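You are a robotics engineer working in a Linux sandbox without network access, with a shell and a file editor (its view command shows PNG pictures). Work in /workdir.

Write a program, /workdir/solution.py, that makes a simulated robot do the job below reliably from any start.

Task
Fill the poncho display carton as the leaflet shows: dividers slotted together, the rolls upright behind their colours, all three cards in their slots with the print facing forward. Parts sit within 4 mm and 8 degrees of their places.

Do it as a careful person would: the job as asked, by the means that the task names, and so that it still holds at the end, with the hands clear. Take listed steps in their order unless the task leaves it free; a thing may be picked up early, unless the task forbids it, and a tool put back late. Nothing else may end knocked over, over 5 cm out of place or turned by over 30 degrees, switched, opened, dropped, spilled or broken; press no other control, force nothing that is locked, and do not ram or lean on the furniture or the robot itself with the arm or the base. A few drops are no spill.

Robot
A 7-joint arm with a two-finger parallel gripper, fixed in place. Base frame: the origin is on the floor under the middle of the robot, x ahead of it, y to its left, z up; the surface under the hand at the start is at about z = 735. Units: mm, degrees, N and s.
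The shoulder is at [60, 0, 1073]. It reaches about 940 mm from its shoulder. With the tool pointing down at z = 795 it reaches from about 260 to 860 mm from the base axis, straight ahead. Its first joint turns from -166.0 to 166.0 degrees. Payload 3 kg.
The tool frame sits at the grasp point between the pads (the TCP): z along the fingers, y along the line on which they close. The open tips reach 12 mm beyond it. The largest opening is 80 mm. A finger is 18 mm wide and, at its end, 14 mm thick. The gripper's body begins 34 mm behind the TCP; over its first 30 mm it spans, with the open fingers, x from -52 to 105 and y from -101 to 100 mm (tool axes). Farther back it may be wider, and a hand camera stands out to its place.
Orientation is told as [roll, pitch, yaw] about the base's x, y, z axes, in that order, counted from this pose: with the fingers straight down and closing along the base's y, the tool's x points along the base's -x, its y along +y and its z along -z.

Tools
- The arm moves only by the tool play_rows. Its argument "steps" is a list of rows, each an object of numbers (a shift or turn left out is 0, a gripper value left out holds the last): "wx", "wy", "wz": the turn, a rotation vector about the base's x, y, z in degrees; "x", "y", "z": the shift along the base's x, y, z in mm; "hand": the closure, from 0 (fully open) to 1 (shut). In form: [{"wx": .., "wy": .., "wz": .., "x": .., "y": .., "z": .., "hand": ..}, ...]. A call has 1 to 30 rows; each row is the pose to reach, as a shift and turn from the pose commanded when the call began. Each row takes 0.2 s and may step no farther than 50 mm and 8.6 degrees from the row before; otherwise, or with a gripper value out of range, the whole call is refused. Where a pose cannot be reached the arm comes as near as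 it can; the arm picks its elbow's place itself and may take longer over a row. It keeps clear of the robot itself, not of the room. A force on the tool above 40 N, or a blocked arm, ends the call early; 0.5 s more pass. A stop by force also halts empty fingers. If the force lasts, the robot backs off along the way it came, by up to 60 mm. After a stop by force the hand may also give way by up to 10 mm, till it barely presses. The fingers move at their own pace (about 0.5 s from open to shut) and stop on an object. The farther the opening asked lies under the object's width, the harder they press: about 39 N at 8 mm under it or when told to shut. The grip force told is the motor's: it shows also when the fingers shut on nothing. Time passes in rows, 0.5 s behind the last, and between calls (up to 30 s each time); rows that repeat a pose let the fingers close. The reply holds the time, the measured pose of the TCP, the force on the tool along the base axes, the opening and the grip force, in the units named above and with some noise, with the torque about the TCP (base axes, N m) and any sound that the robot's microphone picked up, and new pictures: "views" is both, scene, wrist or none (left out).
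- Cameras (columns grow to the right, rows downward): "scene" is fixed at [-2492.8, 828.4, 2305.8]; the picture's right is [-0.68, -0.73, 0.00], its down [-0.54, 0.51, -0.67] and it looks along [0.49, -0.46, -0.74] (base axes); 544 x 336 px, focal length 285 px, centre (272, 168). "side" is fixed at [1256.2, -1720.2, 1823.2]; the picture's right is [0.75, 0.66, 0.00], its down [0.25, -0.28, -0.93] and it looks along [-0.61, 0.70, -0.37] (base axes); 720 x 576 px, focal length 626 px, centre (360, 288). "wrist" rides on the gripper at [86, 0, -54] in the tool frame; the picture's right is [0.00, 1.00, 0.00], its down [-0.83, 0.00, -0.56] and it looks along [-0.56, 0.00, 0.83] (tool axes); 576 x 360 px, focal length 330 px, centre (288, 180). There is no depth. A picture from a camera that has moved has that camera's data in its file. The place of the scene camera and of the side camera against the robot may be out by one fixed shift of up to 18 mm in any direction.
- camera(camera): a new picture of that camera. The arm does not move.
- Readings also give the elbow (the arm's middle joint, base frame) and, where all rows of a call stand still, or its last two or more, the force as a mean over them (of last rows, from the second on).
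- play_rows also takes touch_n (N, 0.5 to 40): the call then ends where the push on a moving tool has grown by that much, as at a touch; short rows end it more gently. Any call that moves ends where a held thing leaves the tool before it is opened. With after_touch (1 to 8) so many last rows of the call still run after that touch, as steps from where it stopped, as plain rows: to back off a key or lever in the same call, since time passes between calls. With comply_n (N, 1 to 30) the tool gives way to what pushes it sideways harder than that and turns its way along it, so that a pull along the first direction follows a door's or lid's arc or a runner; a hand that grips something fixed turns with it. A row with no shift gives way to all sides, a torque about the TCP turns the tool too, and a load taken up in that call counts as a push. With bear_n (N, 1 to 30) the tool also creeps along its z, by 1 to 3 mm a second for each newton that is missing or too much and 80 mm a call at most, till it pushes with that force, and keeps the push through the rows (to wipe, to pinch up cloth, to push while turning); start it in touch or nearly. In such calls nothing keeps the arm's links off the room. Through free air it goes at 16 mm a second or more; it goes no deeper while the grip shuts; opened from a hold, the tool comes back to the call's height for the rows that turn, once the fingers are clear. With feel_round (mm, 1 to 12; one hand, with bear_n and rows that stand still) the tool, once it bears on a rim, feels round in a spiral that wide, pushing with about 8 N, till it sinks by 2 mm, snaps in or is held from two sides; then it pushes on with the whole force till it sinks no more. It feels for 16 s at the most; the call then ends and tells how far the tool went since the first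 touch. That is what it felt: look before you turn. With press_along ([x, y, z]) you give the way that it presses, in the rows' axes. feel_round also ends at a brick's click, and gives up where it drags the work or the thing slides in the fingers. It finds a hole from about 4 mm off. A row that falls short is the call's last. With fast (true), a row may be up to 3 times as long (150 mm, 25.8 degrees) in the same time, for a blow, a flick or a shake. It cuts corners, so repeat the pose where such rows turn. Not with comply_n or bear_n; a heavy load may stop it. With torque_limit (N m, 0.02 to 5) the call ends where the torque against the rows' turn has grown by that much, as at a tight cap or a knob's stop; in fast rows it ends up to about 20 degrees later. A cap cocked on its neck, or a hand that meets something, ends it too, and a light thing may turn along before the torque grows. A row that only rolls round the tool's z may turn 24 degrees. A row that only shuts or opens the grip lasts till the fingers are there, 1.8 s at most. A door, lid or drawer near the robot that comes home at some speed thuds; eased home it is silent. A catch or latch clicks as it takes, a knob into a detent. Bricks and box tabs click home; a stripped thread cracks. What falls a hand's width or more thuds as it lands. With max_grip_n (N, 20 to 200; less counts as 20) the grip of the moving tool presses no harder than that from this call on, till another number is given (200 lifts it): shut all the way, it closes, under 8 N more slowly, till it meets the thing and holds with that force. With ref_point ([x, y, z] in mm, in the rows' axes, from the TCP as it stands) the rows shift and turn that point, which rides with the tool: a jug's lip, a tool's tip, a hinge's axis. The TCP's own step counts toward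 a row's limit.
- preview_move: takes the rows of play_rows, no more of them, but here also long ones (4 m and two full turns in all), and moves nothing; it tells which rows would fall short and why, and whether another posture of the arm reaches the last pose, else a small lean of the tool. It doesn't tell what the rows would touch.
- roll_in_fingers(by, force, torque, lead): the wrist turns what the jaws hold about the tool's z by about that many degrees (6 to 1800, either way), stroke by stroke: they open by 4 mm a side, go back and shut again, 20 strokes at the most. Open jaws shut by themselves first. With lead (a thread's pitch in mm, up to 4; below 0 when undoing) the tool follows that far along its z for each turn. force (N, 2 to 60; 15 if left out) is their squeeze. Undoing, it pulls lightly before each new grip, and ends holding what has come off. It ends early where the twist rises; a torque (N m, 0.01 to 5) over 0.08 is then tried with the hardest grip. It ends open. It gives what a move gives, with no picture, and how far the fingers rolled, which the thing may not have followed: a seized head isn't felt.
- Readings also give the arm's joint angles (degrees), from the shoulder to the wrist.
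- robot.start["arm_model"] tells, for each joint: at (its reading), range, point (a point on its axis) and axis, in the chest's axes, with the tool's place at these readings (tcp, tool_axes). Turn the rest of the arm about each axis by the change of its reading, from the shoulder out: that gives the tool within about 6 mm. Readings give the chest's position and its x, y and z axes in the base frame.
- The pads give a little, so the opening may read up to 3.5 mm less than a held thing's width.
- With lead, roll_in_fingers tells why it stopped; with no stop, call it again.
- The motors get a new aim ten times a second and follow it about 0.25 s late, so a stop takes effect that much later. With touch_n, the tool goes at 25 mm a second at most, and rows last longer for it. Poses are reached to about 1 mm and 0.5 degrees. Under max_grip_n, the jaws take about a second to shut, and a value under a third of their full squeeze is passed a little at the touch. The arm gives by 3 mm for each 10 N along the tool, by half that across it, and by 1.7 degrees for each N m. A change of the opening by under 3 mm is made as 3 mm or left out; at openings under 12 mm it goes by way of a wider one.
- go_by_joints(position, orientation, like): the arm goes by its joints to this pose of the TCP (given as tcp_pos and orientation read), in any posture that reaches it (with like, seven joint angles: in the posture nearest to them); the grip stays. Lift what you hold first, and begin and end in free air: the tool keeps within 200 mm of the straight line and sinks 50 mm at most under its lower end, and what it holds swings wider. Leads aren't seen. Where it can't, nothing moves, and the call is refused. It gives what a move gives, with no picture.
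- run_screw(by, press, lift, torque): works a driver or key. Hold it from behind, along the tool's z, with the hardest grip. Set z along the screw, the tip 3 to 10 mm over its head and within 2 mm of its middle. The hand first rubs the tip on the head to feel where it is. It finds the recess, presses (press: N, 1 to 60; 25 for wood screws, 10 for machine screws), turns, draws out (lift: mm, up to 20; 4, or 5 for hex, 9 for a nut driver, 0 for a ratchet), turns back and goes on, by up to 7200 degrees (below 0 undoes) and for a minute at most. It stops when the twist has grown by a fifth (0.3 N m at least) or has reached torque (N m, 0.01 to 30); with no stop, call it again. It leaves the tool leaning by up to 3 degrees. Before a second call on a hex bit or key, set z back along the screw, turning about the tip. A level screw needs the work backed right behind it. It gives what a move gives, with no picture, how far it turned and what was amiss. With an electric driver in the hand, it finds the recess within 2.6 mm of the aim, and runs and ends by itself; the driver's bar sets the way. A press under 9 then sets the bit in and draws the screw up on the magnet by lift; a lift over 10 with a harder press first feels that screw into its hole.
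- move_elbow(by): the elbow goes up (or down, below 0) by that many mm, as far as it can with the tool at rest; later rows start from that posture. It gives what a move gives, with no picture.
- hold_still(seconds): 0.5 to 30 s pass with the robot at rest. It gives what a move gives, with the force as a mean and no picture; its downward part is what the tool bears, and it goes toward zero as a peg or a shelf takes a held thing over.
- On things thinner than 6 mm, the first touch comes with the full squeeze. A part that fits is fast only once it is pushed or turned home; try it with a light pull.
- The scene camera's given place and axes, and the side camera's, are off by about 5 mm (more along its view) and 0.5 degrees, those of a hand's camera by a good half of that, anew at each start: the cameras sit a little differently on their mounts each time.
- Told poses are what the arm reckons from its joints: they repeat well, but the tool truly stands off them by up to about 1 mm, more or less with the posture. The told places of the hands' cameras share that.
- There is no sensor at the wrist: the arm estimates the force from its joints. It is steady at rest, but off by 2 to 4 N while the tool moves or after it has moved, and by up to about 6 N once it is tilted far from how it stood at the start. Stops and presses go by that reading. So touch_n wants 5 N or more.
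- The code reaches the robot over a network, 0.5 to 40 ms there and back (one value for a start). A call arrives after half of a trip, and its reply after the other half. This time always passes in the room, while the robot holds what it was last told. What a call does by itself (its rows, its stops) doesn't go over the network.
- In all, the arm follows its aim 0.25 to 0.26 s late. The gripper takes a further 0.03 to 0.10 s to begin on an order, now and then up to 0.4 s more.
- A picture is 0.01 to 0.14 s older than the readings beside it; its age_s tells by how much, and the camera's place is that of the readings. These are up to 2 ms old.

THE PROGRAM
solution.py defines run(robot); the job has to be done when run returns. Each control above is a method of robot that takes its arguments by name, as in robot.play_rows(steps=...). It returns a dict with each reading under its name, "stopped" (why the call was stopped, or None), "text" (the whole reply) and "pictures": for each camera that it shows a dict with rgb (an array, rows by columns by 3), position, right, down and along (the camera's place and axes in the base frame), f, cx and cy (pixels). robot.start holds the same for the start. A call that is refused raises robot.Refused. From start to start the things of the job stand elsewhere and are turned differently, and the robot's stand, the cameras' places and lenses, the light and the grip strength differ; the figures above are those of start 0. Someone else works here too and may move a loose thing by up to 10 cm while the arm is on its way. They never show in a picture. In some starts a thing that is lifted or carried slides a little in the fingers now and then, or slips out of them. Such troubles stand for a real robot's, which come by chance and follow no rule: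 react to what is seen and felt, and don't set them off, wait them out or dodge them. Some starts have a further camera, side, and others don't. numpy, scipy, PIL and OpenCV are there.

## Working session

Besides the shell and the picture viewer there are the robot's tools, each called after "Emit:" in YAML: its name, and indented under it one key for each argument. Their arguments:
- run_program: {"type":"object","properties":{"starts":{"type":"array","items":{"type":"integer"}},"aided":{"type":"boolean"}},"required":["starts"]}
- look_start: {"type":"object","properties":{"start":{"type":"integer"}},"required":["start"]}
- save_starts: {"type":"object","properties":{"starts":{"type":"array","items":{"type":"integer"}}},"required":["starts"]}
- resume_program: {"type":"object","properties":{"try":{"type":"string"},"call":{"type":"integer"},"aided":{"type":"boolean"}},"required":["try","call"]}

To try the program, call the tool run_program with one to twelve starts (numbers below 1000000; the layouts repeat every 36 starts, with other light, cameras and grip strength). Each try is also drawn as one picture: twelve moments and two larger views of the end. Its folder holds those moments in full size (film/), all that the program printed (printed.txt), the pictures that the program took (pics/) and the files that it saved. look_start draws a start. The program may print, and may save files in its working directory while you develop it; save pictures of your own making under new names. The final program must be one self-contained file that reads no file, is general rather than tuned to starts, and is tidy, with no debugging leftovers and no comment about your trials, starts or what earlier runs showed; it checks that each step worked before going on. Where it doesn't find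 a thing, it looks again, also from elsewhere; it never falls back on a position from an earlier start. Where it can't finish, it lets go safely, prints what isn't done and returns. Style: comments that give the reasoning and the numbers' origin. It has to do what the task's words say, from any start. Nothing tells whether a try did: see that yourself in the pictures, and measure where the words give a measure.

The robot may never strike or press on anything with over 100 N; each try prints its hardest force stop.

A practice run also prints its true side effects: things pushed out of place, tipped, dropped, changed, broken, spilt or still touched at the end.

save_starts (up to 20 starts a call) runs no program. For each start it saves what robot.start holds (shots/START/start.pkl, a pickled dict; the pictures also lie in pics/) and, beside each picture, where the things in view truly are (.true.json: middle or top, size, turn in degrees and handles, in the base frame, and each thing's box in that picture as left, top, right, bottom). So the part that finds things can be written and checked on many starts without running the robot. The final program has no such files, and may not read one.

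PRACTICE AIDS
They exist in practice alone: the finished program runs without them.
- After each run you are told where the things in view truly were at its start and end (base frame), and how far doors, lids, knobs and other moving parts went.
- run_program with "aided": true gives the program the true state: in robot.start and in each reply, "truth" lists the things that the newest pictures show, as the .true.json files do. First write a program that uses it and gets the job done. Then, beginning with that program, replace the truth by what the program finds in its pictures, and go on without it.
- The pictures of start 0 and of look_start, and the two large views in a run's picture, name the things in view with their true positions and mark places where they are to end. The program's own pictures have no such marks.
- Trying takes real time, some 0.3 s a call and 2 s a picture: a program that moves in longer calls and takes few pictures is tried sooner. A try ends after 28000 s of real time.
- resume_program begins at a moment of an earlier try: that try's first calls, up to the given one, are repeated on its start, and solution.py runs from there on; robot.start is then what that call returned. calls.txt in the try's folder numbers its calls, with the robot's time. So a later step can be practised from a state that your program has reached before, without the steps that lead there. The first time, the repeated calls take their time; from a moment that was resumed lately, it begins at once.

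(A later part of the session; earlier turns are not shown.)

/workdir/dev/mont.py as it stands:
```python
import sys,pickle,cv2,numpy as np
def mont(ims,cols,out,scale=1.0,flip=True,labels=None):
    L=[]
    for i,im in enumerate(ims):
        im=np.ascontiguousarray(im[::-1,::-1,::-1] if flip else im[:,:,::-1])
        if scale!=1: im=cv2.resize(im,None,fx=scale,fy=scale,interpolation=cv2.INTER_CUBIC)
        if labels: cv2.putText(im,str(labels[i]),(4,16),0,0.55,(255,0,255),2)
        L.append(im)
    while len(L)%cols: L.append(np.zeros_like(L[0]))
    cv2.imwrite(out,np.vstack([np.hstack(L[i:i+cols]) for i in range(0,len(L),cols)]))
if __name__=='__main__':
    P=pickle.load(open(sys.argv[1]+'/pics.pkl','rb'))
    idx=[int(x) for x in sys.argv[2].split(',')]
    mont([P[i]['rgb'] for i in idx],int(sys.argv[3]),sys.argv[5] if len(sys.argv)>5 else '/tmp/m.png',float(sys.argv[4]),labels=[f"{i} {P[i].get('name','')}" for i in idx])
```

View /tmp/m1.png

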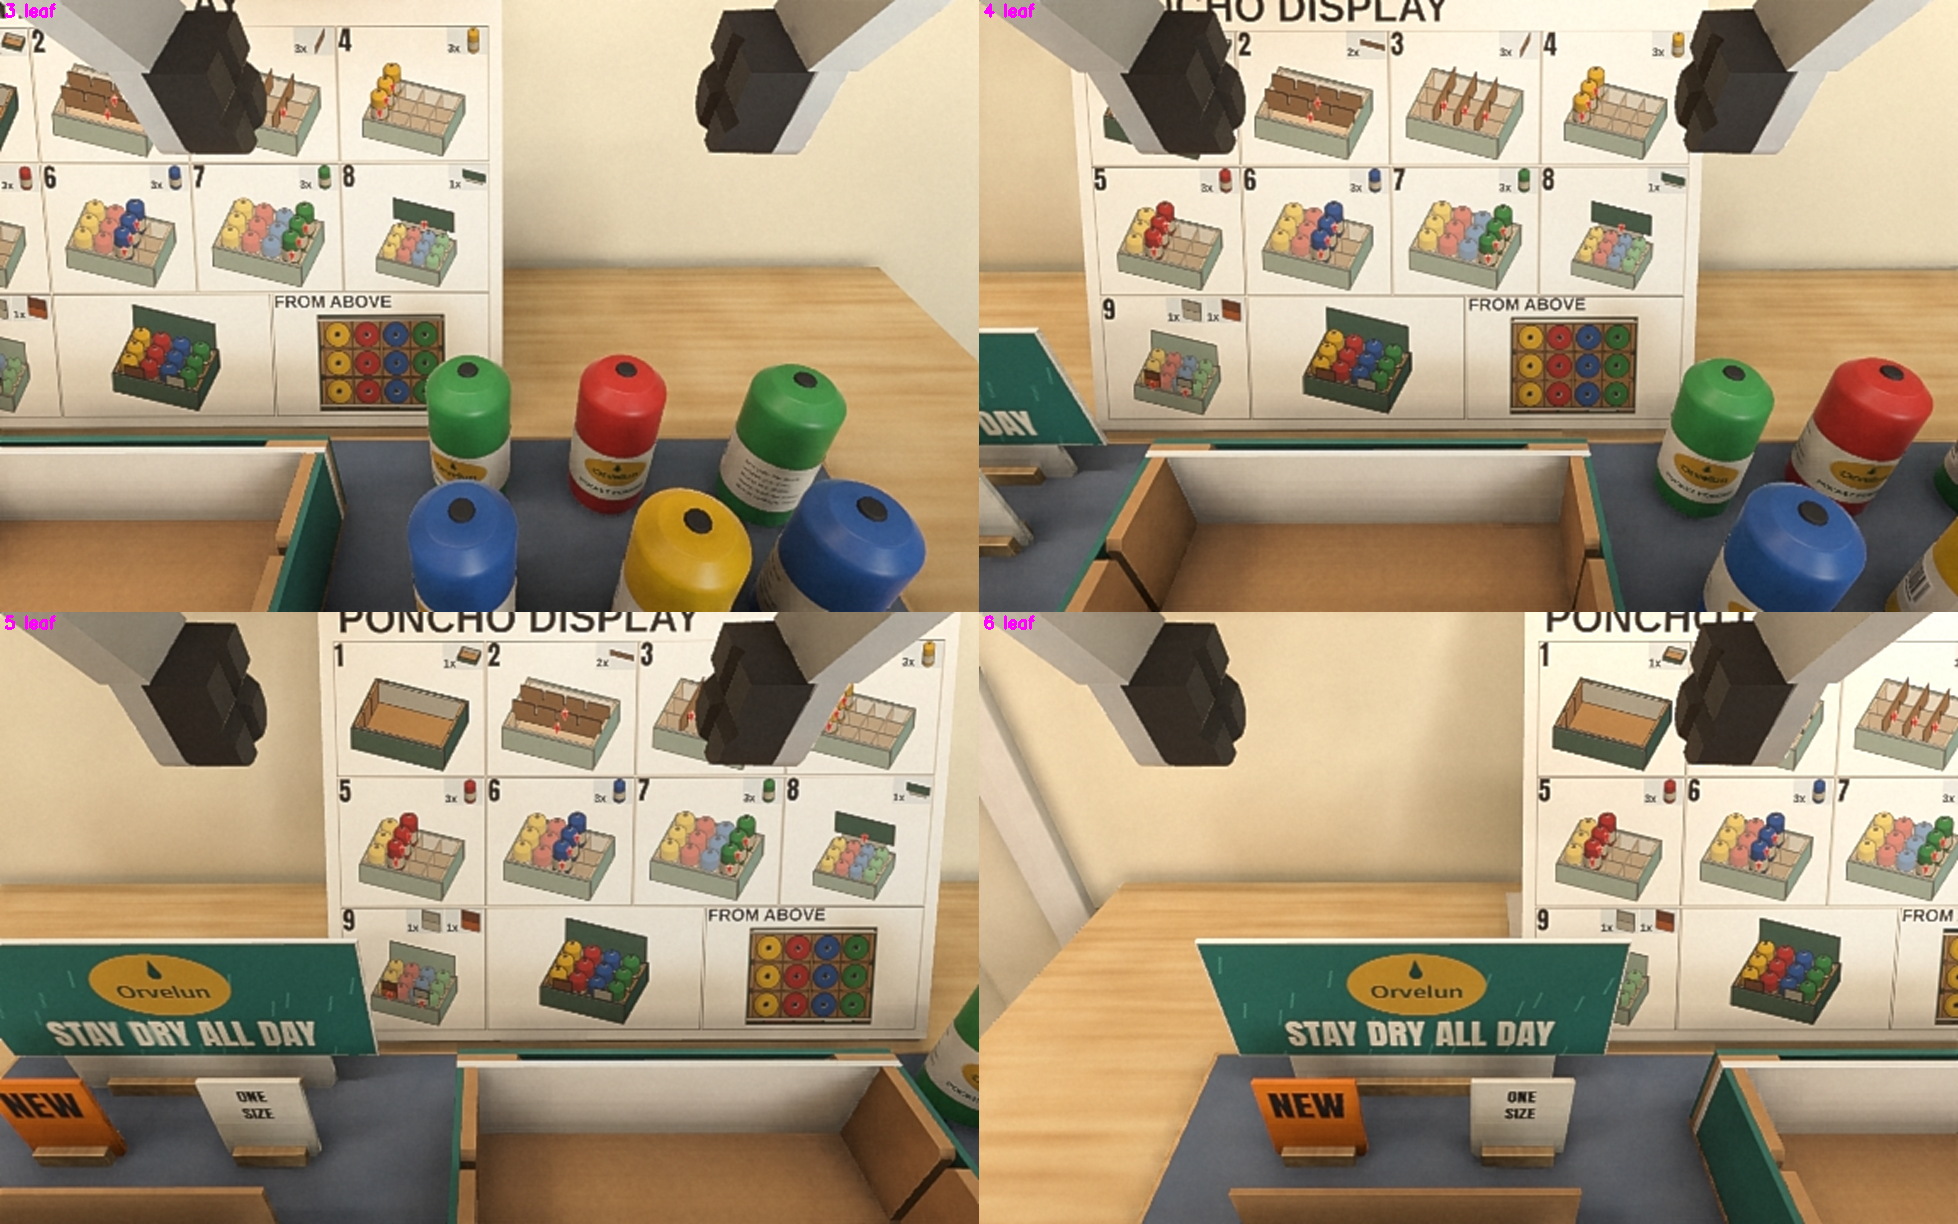

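View /tmp/m2.png

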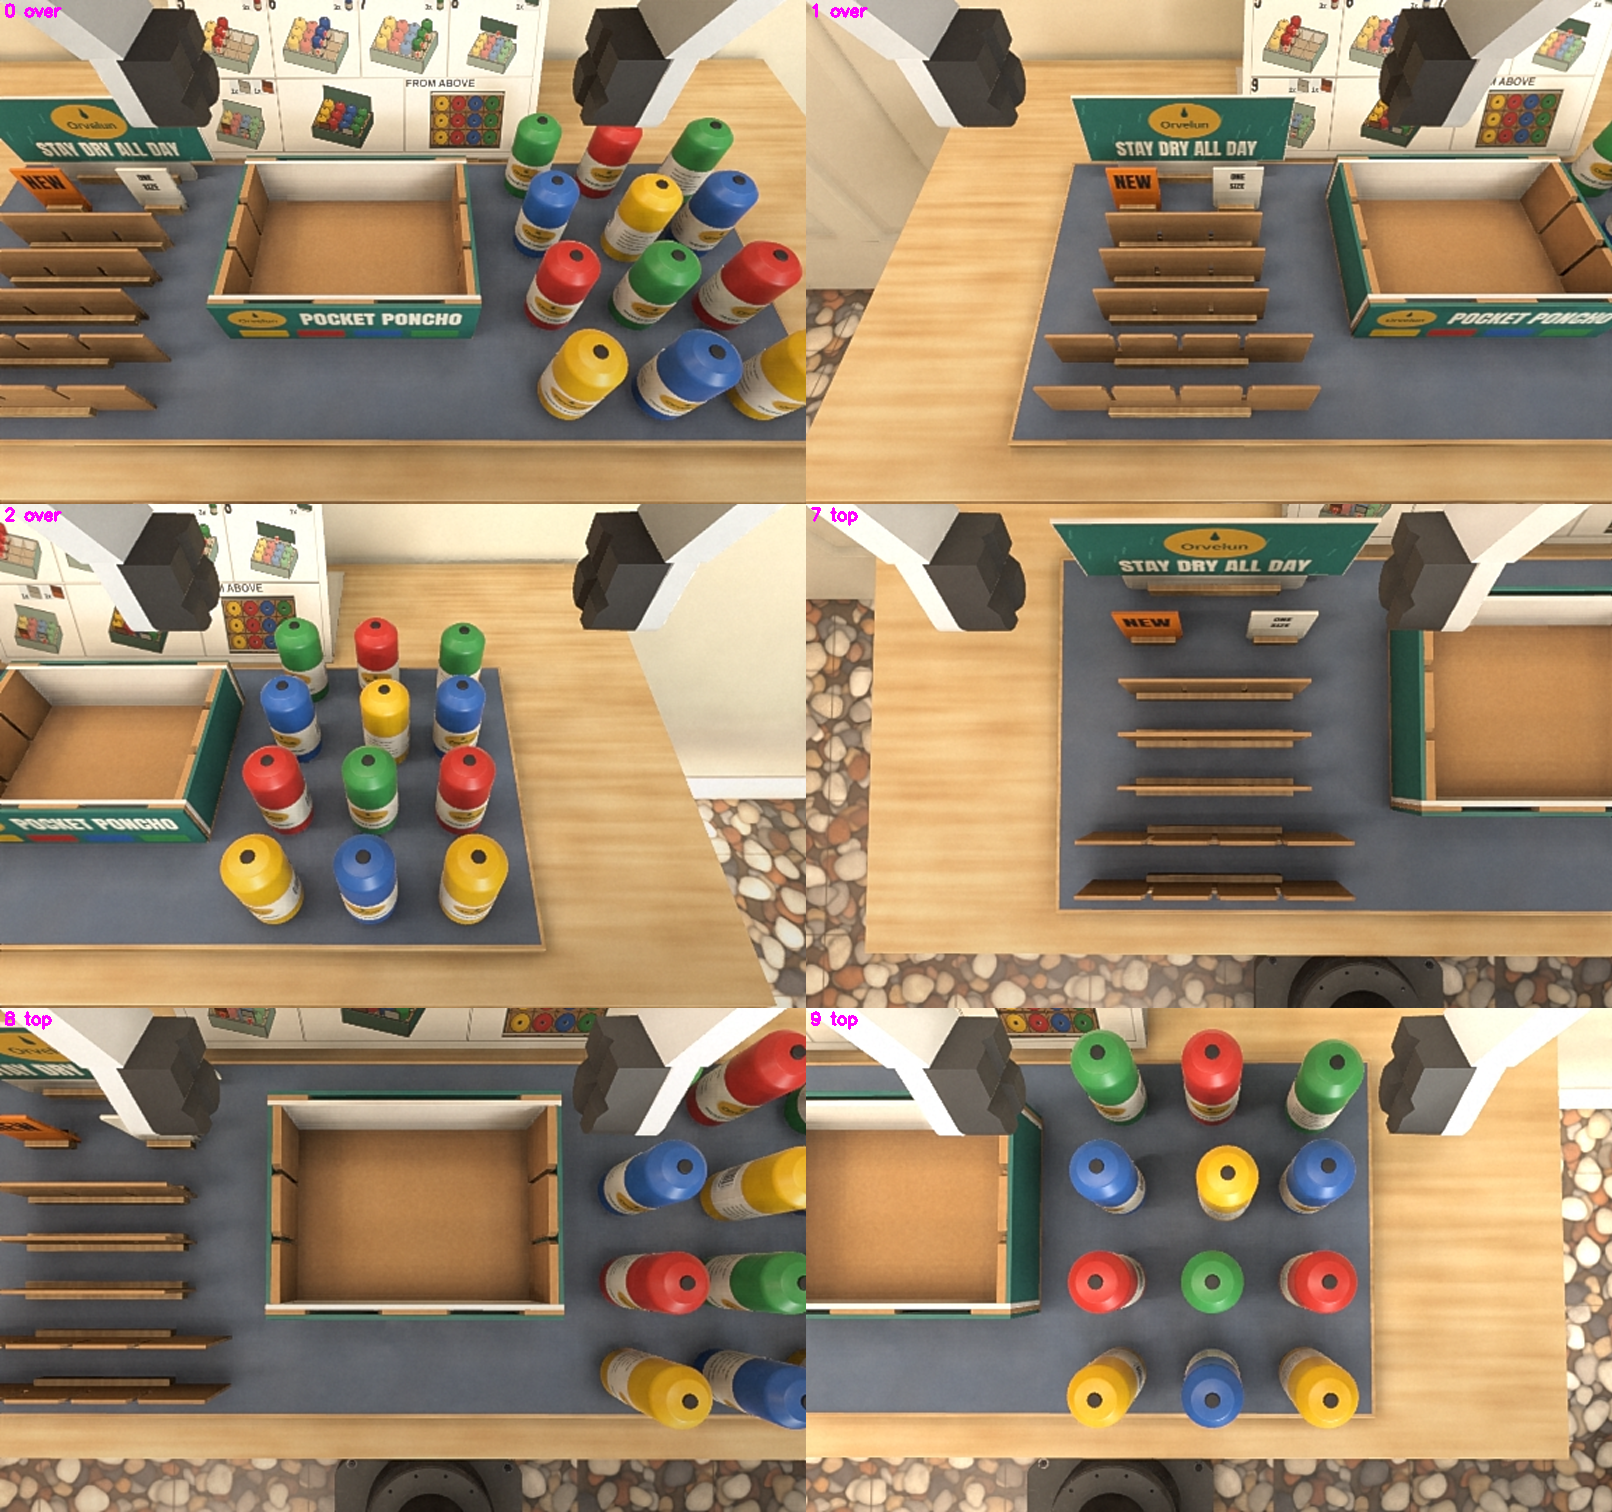

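View /tmp/m3.png

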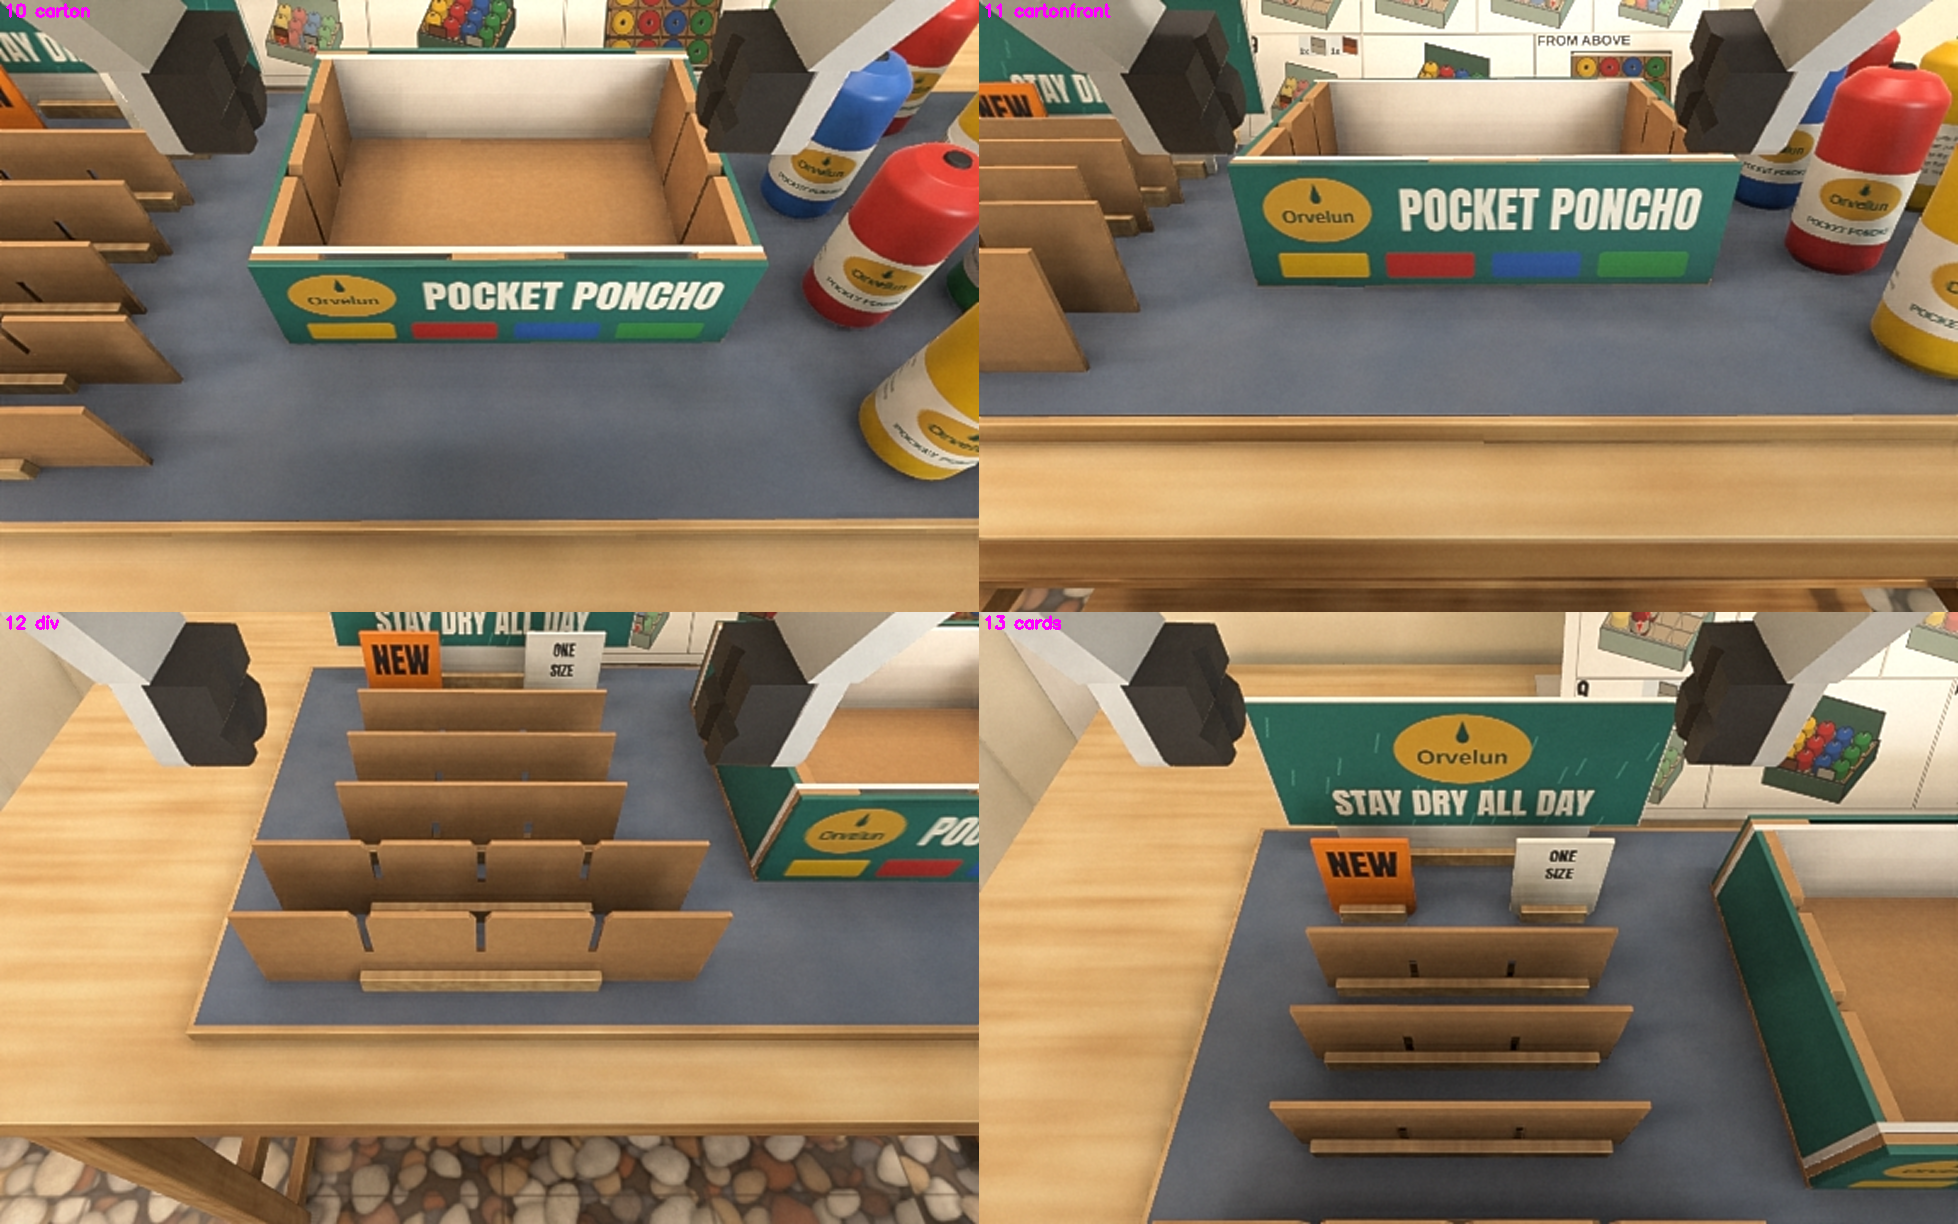

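```bash
cd /workdir; cat > dev/base.py <<'E'
import numpy as np, cv2, pickle, math
from scipy.spatial.transform import Rotation as Rot
R0=np.diag([-1.,1.,-1.])
np.set_printoptions(precision=2,suppress=True,linewidth=160)
def Rof(o): return Rot.from_euler('xyz',o,degrees=True).as_matrix()@R0
def Oof(R): return Rot.from_matrix(R@R0).as_euler('xyz',degrees=True)
class Arm:
    def __init__(s,robot):
        s.r=robot; s.take(robot.start); s.pics=[]
    def take(s,r):
        s.last=r; s.p=np.array(r['tcp_pos'],float); s.R=Rof(r['orientation']); s.q=np.array(r['joint angles']); return r
    def go(s,p,R,hand=None,step=45,ang=8,**kw):
        p=np.array(p,float)
        while True:
            d=p-s.p; w=Rot.from_matrix(R@s.R.T).as_rotvec(degrees=True)
            n=max(1,int(np.ceil(max(np.linalg.norm(d)/step,np.linalg.norm(w)/ang))))
            m=min(n,30); rows=[]
            for i in range(1,m+1):
                a=d*i/n; b=w*i/n
                row=dict(x=a[0],y=a[1],z=a[2],wx=b[0],wy=b[1],wz=b[2])
                row={k:float(v) for k,v in row.items()}
                if hand is not None: row['hand']=hand
                rows.append(row)
            s.take(s.r.play_rows(steps=rows,**kw))
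            if s.last['stopped']:
                print('STOP',s.last['stopped']); return s.last
            if m==n: return s.last
    def err(s,p,R): return np.r_[s.p-p,Rot.from_matrix(s.R@R.T).as_rotvec(degrees=True)]
    def pic(s,name=''):
        s.take(s.r.hold_still(seconds=0.5))
        r=s.r.camera(camera='wrist'); p=r['pictures']['wrist']
        print('pic',len(s.pics),name,s.p,s.last['orientation'],s.q)
        s.pics.append(dict(p,name=name,tcp=s.p,ori=s.last['orientation'],q=s.q,width=s.last['gripper_width']))
        return p
    def save(s): pickle.dump(s.pics,open('pics.pkl','wb'))
E
cat dev/base.py > solution.py; cat >> solution.py <<'E'
def run(robot):
    A=Arm(robot)
    th=45.
    W=Rot.from_euler('z',th,degrees=True).as_matrix()
    Rc=np.array([[0,-.83,-.56],[1,0,0],[0,-.56,.83]])
    def go(u,v,z,pitch=0,yaw=0,roll=0,**kw):
        p=W@[u,v,z]; R=W@Rof([roll,pitch,yaw])
        A.go(p,R,**kw); print('  e',A.err(p,R))
    def look(t,dist,pitch=0,yaw=0,roll=0,name=''):
        R=W@Rof([roll,pitch,yaw]); c=W@np.array(t,float)-dist*R@Rc[:,2]
        p=c-R@[86,0,-54]
        if p[2]<880: print('low',p)
        A.go(p,R); print('  e',A.err(p,R)); A.pic(name)
    go(430,-100,1080)
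    T=(595,-222,846)
    for pitch,yaw in ((0,0),(30,0),(0,-45),(0,-90),(25,-90),(0,45),(0,90),(25,90),(10,135)):
        look(T,290,pitch,yaw,name='cal')
    look((560,-160,846),270,10,0,name='cal');look((620,-290,846),270,10,0,name='cal')
    # settle tests
    p=W@[560,60,950]; R=W@Rof([0,0,90])
    for i in range(4):
        A.go(p,R); print('settle',A.err(p,R)); A.take(robot.hold_still(seconds=0.5)); print('   hold',A.err(p,R))
    for d in ([.5,0,0],[.5,0,0],[-.3,.3,0],[0,0,-20],[0,0,-20],[0,1,0]):
        p=p+d; A.go(p,R); print('step',d,A.err(p,R)); A.take(robot.hold_still(seconds=0.5)); print('   hold',A.err(p,R))
    go(560,60,1000)
    look((625,55,806),260,34,name='ctop')
    for t in ((625,140,806),(625,-30,806),(560,105,806),(560,5,806),(700,105,806),(700,5,806)):
        look(t,175,34,name='close')
    look((625,55,806),260,0,90,name='cside')
    look((625,150,790),200,-5,90,name='cside')
    look((625,55,806),260,0,-90,name='cside')
    look((625,-40,790),200,-5,-90,name='cside')
    go(500,200,1050)
    look((460,325,775),200,-10,0,name='long')
    look((560,325,775),230,10,0,name='short')
    look((480,325,800),170,34,0,name='longtop')
    look((590,325,800),190,34,0,name='shorttop')
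    look((700,325,790),270,0,0,name='cards')
    look((700,325,800),290,25,0,name='cards')
    go(560,250,1050)
    look((700,325,800),300,0,60,name='cards')
    look((700,325,800),300,0,90,name='cards')
    look((560,325,790),260,0,90,name='divs')
    go(560,200,1050,hand=1); A.pic('shut')
    A.save()
E
```

```text
(no output)
```

Emit:
run_program:
  starts: [0]

```text
start 0: the program ran to its end; ended at 120 s after 120 calls; force stops 0; side effects: none; picture: runs/005_start0/film.png
truly, at the start (base frame, mm): long divider middle [95.0, 555.0, 774.0], turned -45.0 degrees; long divider middle [126.0, 585.0, 774.0], turned -45.0 degrees; short divider middle [156.0, 616.0, 774.0], turned -45.0 degrees; short divider middle [187.0, 646.0, 774.0], turned -45.0 degrees; short divider middle [217.0, 677.0, 774.0], turned -45.0 degrees; yellow poncho roll middle [549.0, 119.0, 796.0], turned -36.0 degrees; yellow poncho roll middle [611.0, 281.0, 796.0], turned 65.0 degrees; yellow poncho roll middle [433.0, 235.0, 796.0], turned -70.0 degrees; red poncho roll middle [607.0, 177.0, 796.0], turned -35.0 degrees; red poncho roll middle [665.0, 351.0, 796.0], turned -50.0 degrees; red poncho roll middle [491.0, 293.0, 796.0], turned -69.0 degrees; blue poncho roll middle [665.0, 235.0, 796.0], turned -34.0 degrees; blue poncho roll middle [491.0, 177.0, 796.0], turned -53.0 degrees; blue poncho roll middle [549.0, 351.0, 796.0], turned -68.0 degrees; green poncho roll middle [722.0, 282.0, 796.0], turned 55.0 degrees; green poncho roll middle [549.0, 235.0, 796.0], turned -52.0 degrees
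truly, at the end (base frame, mm): long divider middle [95.0, 555.0, 774.0], turned -45.0 degrees; long divider middle [126.0, 585.0, 774.0], turned -45.0 degrees; short divider middle [156.0, 616.0, 774.0], turned -45.0 degrees; short divider middle [187.0, 646.0, 774.0], turned -45.0 degrees; short divider middle [217.0, 677.0, 774.0], turned -45.0 degrees; yellow poncho roll middle [549.0, 119.0, 796.0], turned -36.0 degrees; yellow poncho roll middle [611.0, 281.0, 796.0], turned 65.0 degrees; yellow poncho roll middle [433.0, 235.0, 796.0], turned -70.0 degrees; red poncho roll middle [607.0, 177.0, 796.0], turned -35.0 degrees; red poncho roll middle [665.0, 351.0, 796.0], turned -50.0 degrees; red poncho roll middle [491.0, 293.0, 796.0], turned -69.0 degrees; blue poncho roll middle [665.0, 235.0, 796.0], turned -34.0 degrees; blue poncho roll middle [491.0, 177.0, 796.0], turned -53.0 degrees; blue poncho roll middle [549.0, 351.0, 796.0], turned -68.0 degrees; green poncho roll middle [722.0, 282.0, 796.0], turned 55.0 degrees; green poncho roll middle [549.0, 235.0, 796.0], turned -52.0 degrees
 85.5  6. ]
  e [ -6.47 -38.97  -0.36   0.12   0.12  -0.11]
pic 16 close [443.1 559.2 888. ] [0.2, 34.0, 45.0] [ 51.6  73.5   8.3  25.4  -1.6 114.8  11.1]
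  e [-73.69  28.14  -0.26   0.05   0.19  -0.01]
pic 17 close [446.9 555.8 888.1] [0.2, 34.1, 45.0] [ 51.2  72.8   8.   26.7  -1.6 114.3  10.7]
  e [-0.19  0.01  0.4   0.14 -0.42  0.1 ]
pic 18 cside [445.2 438.9 968. ] [-0.3, 0.2, 134.8] [ 29.   13.6  20.5 118.   -6.6  49.1 -81.5]
  e [ 0.01  0.11 -0.91 -0.21  0.21  0.03]
pic 19 cside [361.3 522.5 898.7] [0.2, -5.1, 135.1] [ 36.1  23.8  23.8 116.3  -6.6  41.  -72.1]
  e [ 0.39  0.22 -0.6  -0.35  0.22 -3.8 ]
pic 20 cside [360.8 523.3 966.8] [-0.4, -0.1, -48.8] [  -5.1   87.4  100.8  106.7  -84.1   99.8 -208.9]
  e [-78.41  76.43  61.89   3.1    3.28  -4.31]
pic 21 cside [366.5 515.2 961.4] [-0.3, -0.6, -49.3] [  -3.8   98.8  107.2  107.8  -93.4  109.6 -208.6]
  e [154.37  20.33 -88.7   -0.36  -0.66 -94.3 ]
  e [302.1   -7.42  80.52   0.01  10.54 -93.5 ]
pic 22 long [366.  515.6 960.9] [-0.3, -0.6, -48.8] [  -5.2   93.8  104.   107.9  -89.4  105.1 -209. ]
  e [212.82 -97.19  43.65  -0.73 -11.86 -93.48]
pic 23 short [366.  515.6 960.9] [-0.3, -0.6, -48.8] [  -5.2   93.8  104.   107.9  -89.4  105.1 -209. ]
low [138.65 598.27 877.35]
  e [227.35 -82.67  83.55  -1.61 -38.63 -90.57]
pic 24 longtop [366.  515.6 960.9] [-0.3, -0.6, -48.8] [  -5.2   93.8  104.   107.9  -89.4  105.1 -209. ]
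  e [ 149.57 -160.45   63.52   -1.61  -38.63  -90.57]
pic 25 shorttop [366.  515.6 960.9] [-0.3, -0.6, -48.8] [  -5.2   93.8  104.   107.9  -89.4  105.1 -209. ]
  e [ 146.94 -163.08    0.8    -0.36   -0.66  -93.8 ]
pic 26 cards [366.  515.6 960.9] [-0.3, -0.6, -48.8] [  -5.2   93.8  104.   107.9  -89.4  105.1 -209. ]
  e [  94.   -216.02  -40.6    -1.28  -28.62  -92.02]
pic 27 cards [366.  515.6 960.9] [-0.3, -0.6, -48.8] [  -5.2   93.8  104.   107.9  -89.4  105.1 -209. ]
  e [146.8  -57.16 -89.1   -0.36  -0.66 -93.8 ]
  e [  79.61 -129.98  -34.1     0.02   -0.92 -153.8 ]
pic 28 cards [366.  515.6 960.9] [-0.3, -0.6, -48.8] [  -5.2   93.8  104.   107.9  -89.4  105.1 -209. ]
  e [-0.35 -0.3  -0.2  -0.14  0.42 -0.5 ]
pic 29 cards [322.3 666.5 994.7] [0.4, -0.3, 134.8] [ 21.9  73.1  88.2  75.9 -72.7  92.4 -36.9]
  e [ 0.49 -0.85  0.3   0.14 -0.42 -0.2 ]
pic 30 divs [208.6 583.3 952. ] [-0.4, 0.2, 135.2] [  8.2  73.5  91.2 108.8 -74.4  86.  -18.6]
  e [-0.66  0.2   0.    0.    0.   -0.3 ]
pic 31 shut [ 253.7  537.7 1050. ] [0.0, 0.0, 44.8] [ -3.4  60.6  98.  110.5 -59.8  86.6  63.4]
```

```bash
cd /workdir; cat runs/005_start0/printed.txt | head -62; python3 dev/mont.py runs/005_start0 0,1,2,3,4,5,6,7,8,9,10,31 3 1 /tmp/m1.png; python3 dev/mont.py runs/005_start0 11,12,13,14,15,16 2 1.7 /tmp/m2.png;  python3 dev/mont.py runs/005_start0 18,19,20,29,30,31 2 1.7 /tmp/m3.png
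```

```text
  e [-0.07 -0.45 -0.4   0.07 -0.07  0.1 ]
  e [ 0.22 -0.53 -0.6   0.    0.28 -0.1 ]
pic 0 cal [ 523.4  209.5 1032.4] [0.1, 0.0, 44.9] [ 30.4  -4.2  -6.1 129.4  -0.4  54.7 -20.2]
  e [ 0.17  0.93  0.41 -0.11 -0.25  0.05]
pic 1 cal [ 597.1  283.7 1046.8] [-0.3, 29.9, 44.9] [ 33.3  32.   -3.8  74.3  -6.  102.5 -15.2]
  e [-0.71  0.05 -0.2   0.4   0.1   0.1 ]
pic 2 cal [ 500.7  263.8 1032.5] [0.4, 0.1, 0.2] [ 35.8  -3.4  -5.  128.5   0.1  54.7  30.6]
  e [ 0.92  0.03 -0.3  -0.35  0.21 -0.1 ]
pic 3 cal [ 524.6  317.5 1032.7] [-0.3, -0.1, -44.8] [ 37.1   4.9  -2.7 118.2   0.1  57.1  79.1]
  e [-0.24  0.98  0.5   0.34  0.08 -0.08]
pic 4 cal [ 584.4  257.5 1047.8] [0.1, 25.2, -45.1] [ 25.3  13.7  -6.7 103.9  24.9  75.6  54.7]
  e [-0.51 -0.85 -0.1  -0.   -0.2  -0.1 ]
pic 5 cal [ 577.4  186.7 1032.7] [-0.1, 0.0, 89.7] [ 22.6   2.6  -2.8 121.3   0.1  56.  -69.9]
  e [ 0.27 -0.03 -0.1  -0.21  0.21  0.1 ]
pic 6 cal [ 631.8  209.7 1032.9] [0.2, 0.0, 134.9] [  19.9   12.5    0.3  108.    -0.1   59.7 -114.6]
  e [ 0.33  0.42  0.1   0.05 -0.33  0.43]
pic 7 cal [ 571.1  271.1 1047.5] [-0.2, 25.0, 135.4] [ 31.    4.6   3.  118.9 -30.5  55.2 -84.1]
  e [-0.43  0.25 -0.53 -0.2   0.1  -0.13]
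pic 8 cal [ 620.1  263.9 1042.7] [0.2, 10.0, 179.7] [  21.9    9.4    4.5  113.3   -7.2   48.7 -149.1]
  e [ 0.2  -0.93  0.26  0.   -0.28 -0.07]
pic 9 cal [ 485.   257.5 1024.9] [-0.1, 9.9, 45.2] [ 28.6  -0.5   3.4 124.4  -2.6  65.6 -11.9]
  e [ 0.25  0.27  0.06  0.14  0.14 -0.23]
pic 10 cal [ 618.7  209.3 1024.8] [0.0, 10.0, 44.7] [ 26.3  16.   -5.1 102.7  -2.7  70.6 -22.4]
settle [ 0.25  0.29 -0.2  -0.21 -0.21  0.3 ]
   hold [-0.25  0.09  0.   -0.14 -0.14  0.1 ]
settle [-0.25  0.09  0.   -0.14 -0.14  0.1 ]
   hold [-0.25  0.09  0.   -0.14 -0.14  0.1 ]
settle [ 1.45 -0.31 -0.3   0.21  0.21  0.2 ]
   hold [ 1.35 -0.31 -0.3   0.21  0.21  0.1 ]
settle [-0.25 -0.41 -0.1   0.21  0.21  0.1 ]
   hold [-0.15 -0.41 -0.1   0.21  0.21  0.1 ]
step [0.5, 0, 0] [ 0.15  0.39 -0.1  -0.14 -0.14 -0.4 ]
   hold [ 0.25  0.29 -0.1  -0.14 -0.14 -0.4 ]
step [0.5, 0, 0] [-0.25  0.29 -0.1  -0.14 -0.14  0.1 ]
   hold [-0.25  0.29 -0.1  -0.14 -0.14  0.1 ]
step [-0.3, 0.3, 0] [ 0.05 -0.01 -0.1  -0.14 -0.14  0.1 ]
   hold [ 0.05 -0.01 -0.1  -0.14 -0.14  0.1 ]
step [0, 0, -20] [ 0.15 -0.01  0.3   0.21  0.21  0.2 ]
   hold [ 0.15 -0.21  0.5   0.21  0.21  0.1 ]
step [0, 0, -20] [ 0.15 -0.11 -0.1   0.21  0.21  0.1 ]
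   hold [ 0.25 -0.21  0.2   0.21  0.21  0.1 ]
step [0, 1, 0] [-0.45  0.59  0.1  -0.14 -0.14 -0.3 ]
   hold [-0.45  0.59  0.2  -0.14 -0.14 -0.3 ]
  e [ 0.15 -0.01  0.2   0.07  0.07 -0.  ]
  e [ 1.21 -0.77 -0.37 -0.26  0.02  0.21]
pic 11 ctop [433.3 509.2 973.1] [-0.2, 34.2, 45.1] [ 47.2  45.7   8.4  62.9  -0.8 105.5   9.8]
  e [-1.09  0.22  0.04  0.26 -0.02 -0.01]
pic 12 close [371.2 569.7 888.3] [0.3, 33.8, 45.2] [52.6 53.8 10.4 61.6  0.7 97.6 16. ]
  e [-0.4   0.53  0.24 -0.39  0.04  0.07]
pic 13 close [491.8 450.3 888.7] [-0.3, 34.3, 44.9] [41.9 48.6  6.3 70.2 -3.5 95.7  3.3]
  e [-0.88  0.73 -0.36  0.02 -0.26 -0.09]
pic 14 close [350.5 499.6 888.1] [-0.1, 33.8, 44.9] [48.3 38.5 11.3 88.9  0.9 86.2 14.1]
  e [ 0.31  0.04 -0.56  0.19  0.05 -0.11]
pic 15 close [421.6 428.5 888.9] [0.2, 33.9, 45.0] [42.  35.7  8.4 92.9 -1.7 85.5  6. ]
  e [ -6.47 -38.97  -0.36   0.12   0.12  -0.11]
pic 16 close [443.1 559.2 888. ] [0.2, 34.0, 45.0] [ 51.6  73.5   8.3  25.4  -1.6 114.8  11.1]
  e [-73.69  28.14  -0.26   0.05   0.19  -0.01]
pic 17 close [446.9 555.8 888.1] [0.2, 34.1, 45.0] [ 51.2  72.8   8.   26.7  -1.6 114.3  10.7]
  e [-0.19  0.01  0.4   0.14 -0.42  0.1 ]
pic 18 cside [445.2 438.9 968. ] [-0.3, 0.2, 134.8] [ 29.   13.6  20.5 118.   -6.6  49.1 -81.5]
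  e [ 0.01  0.11 -0.91 -0.21  0.21  0.03]
pic 19 cside [361.3 522.5 898.7] [0.2, -5.1, 135.1] [ 36.1  23.8  23.8 116.3  -6.6  41.  -72.1]
```

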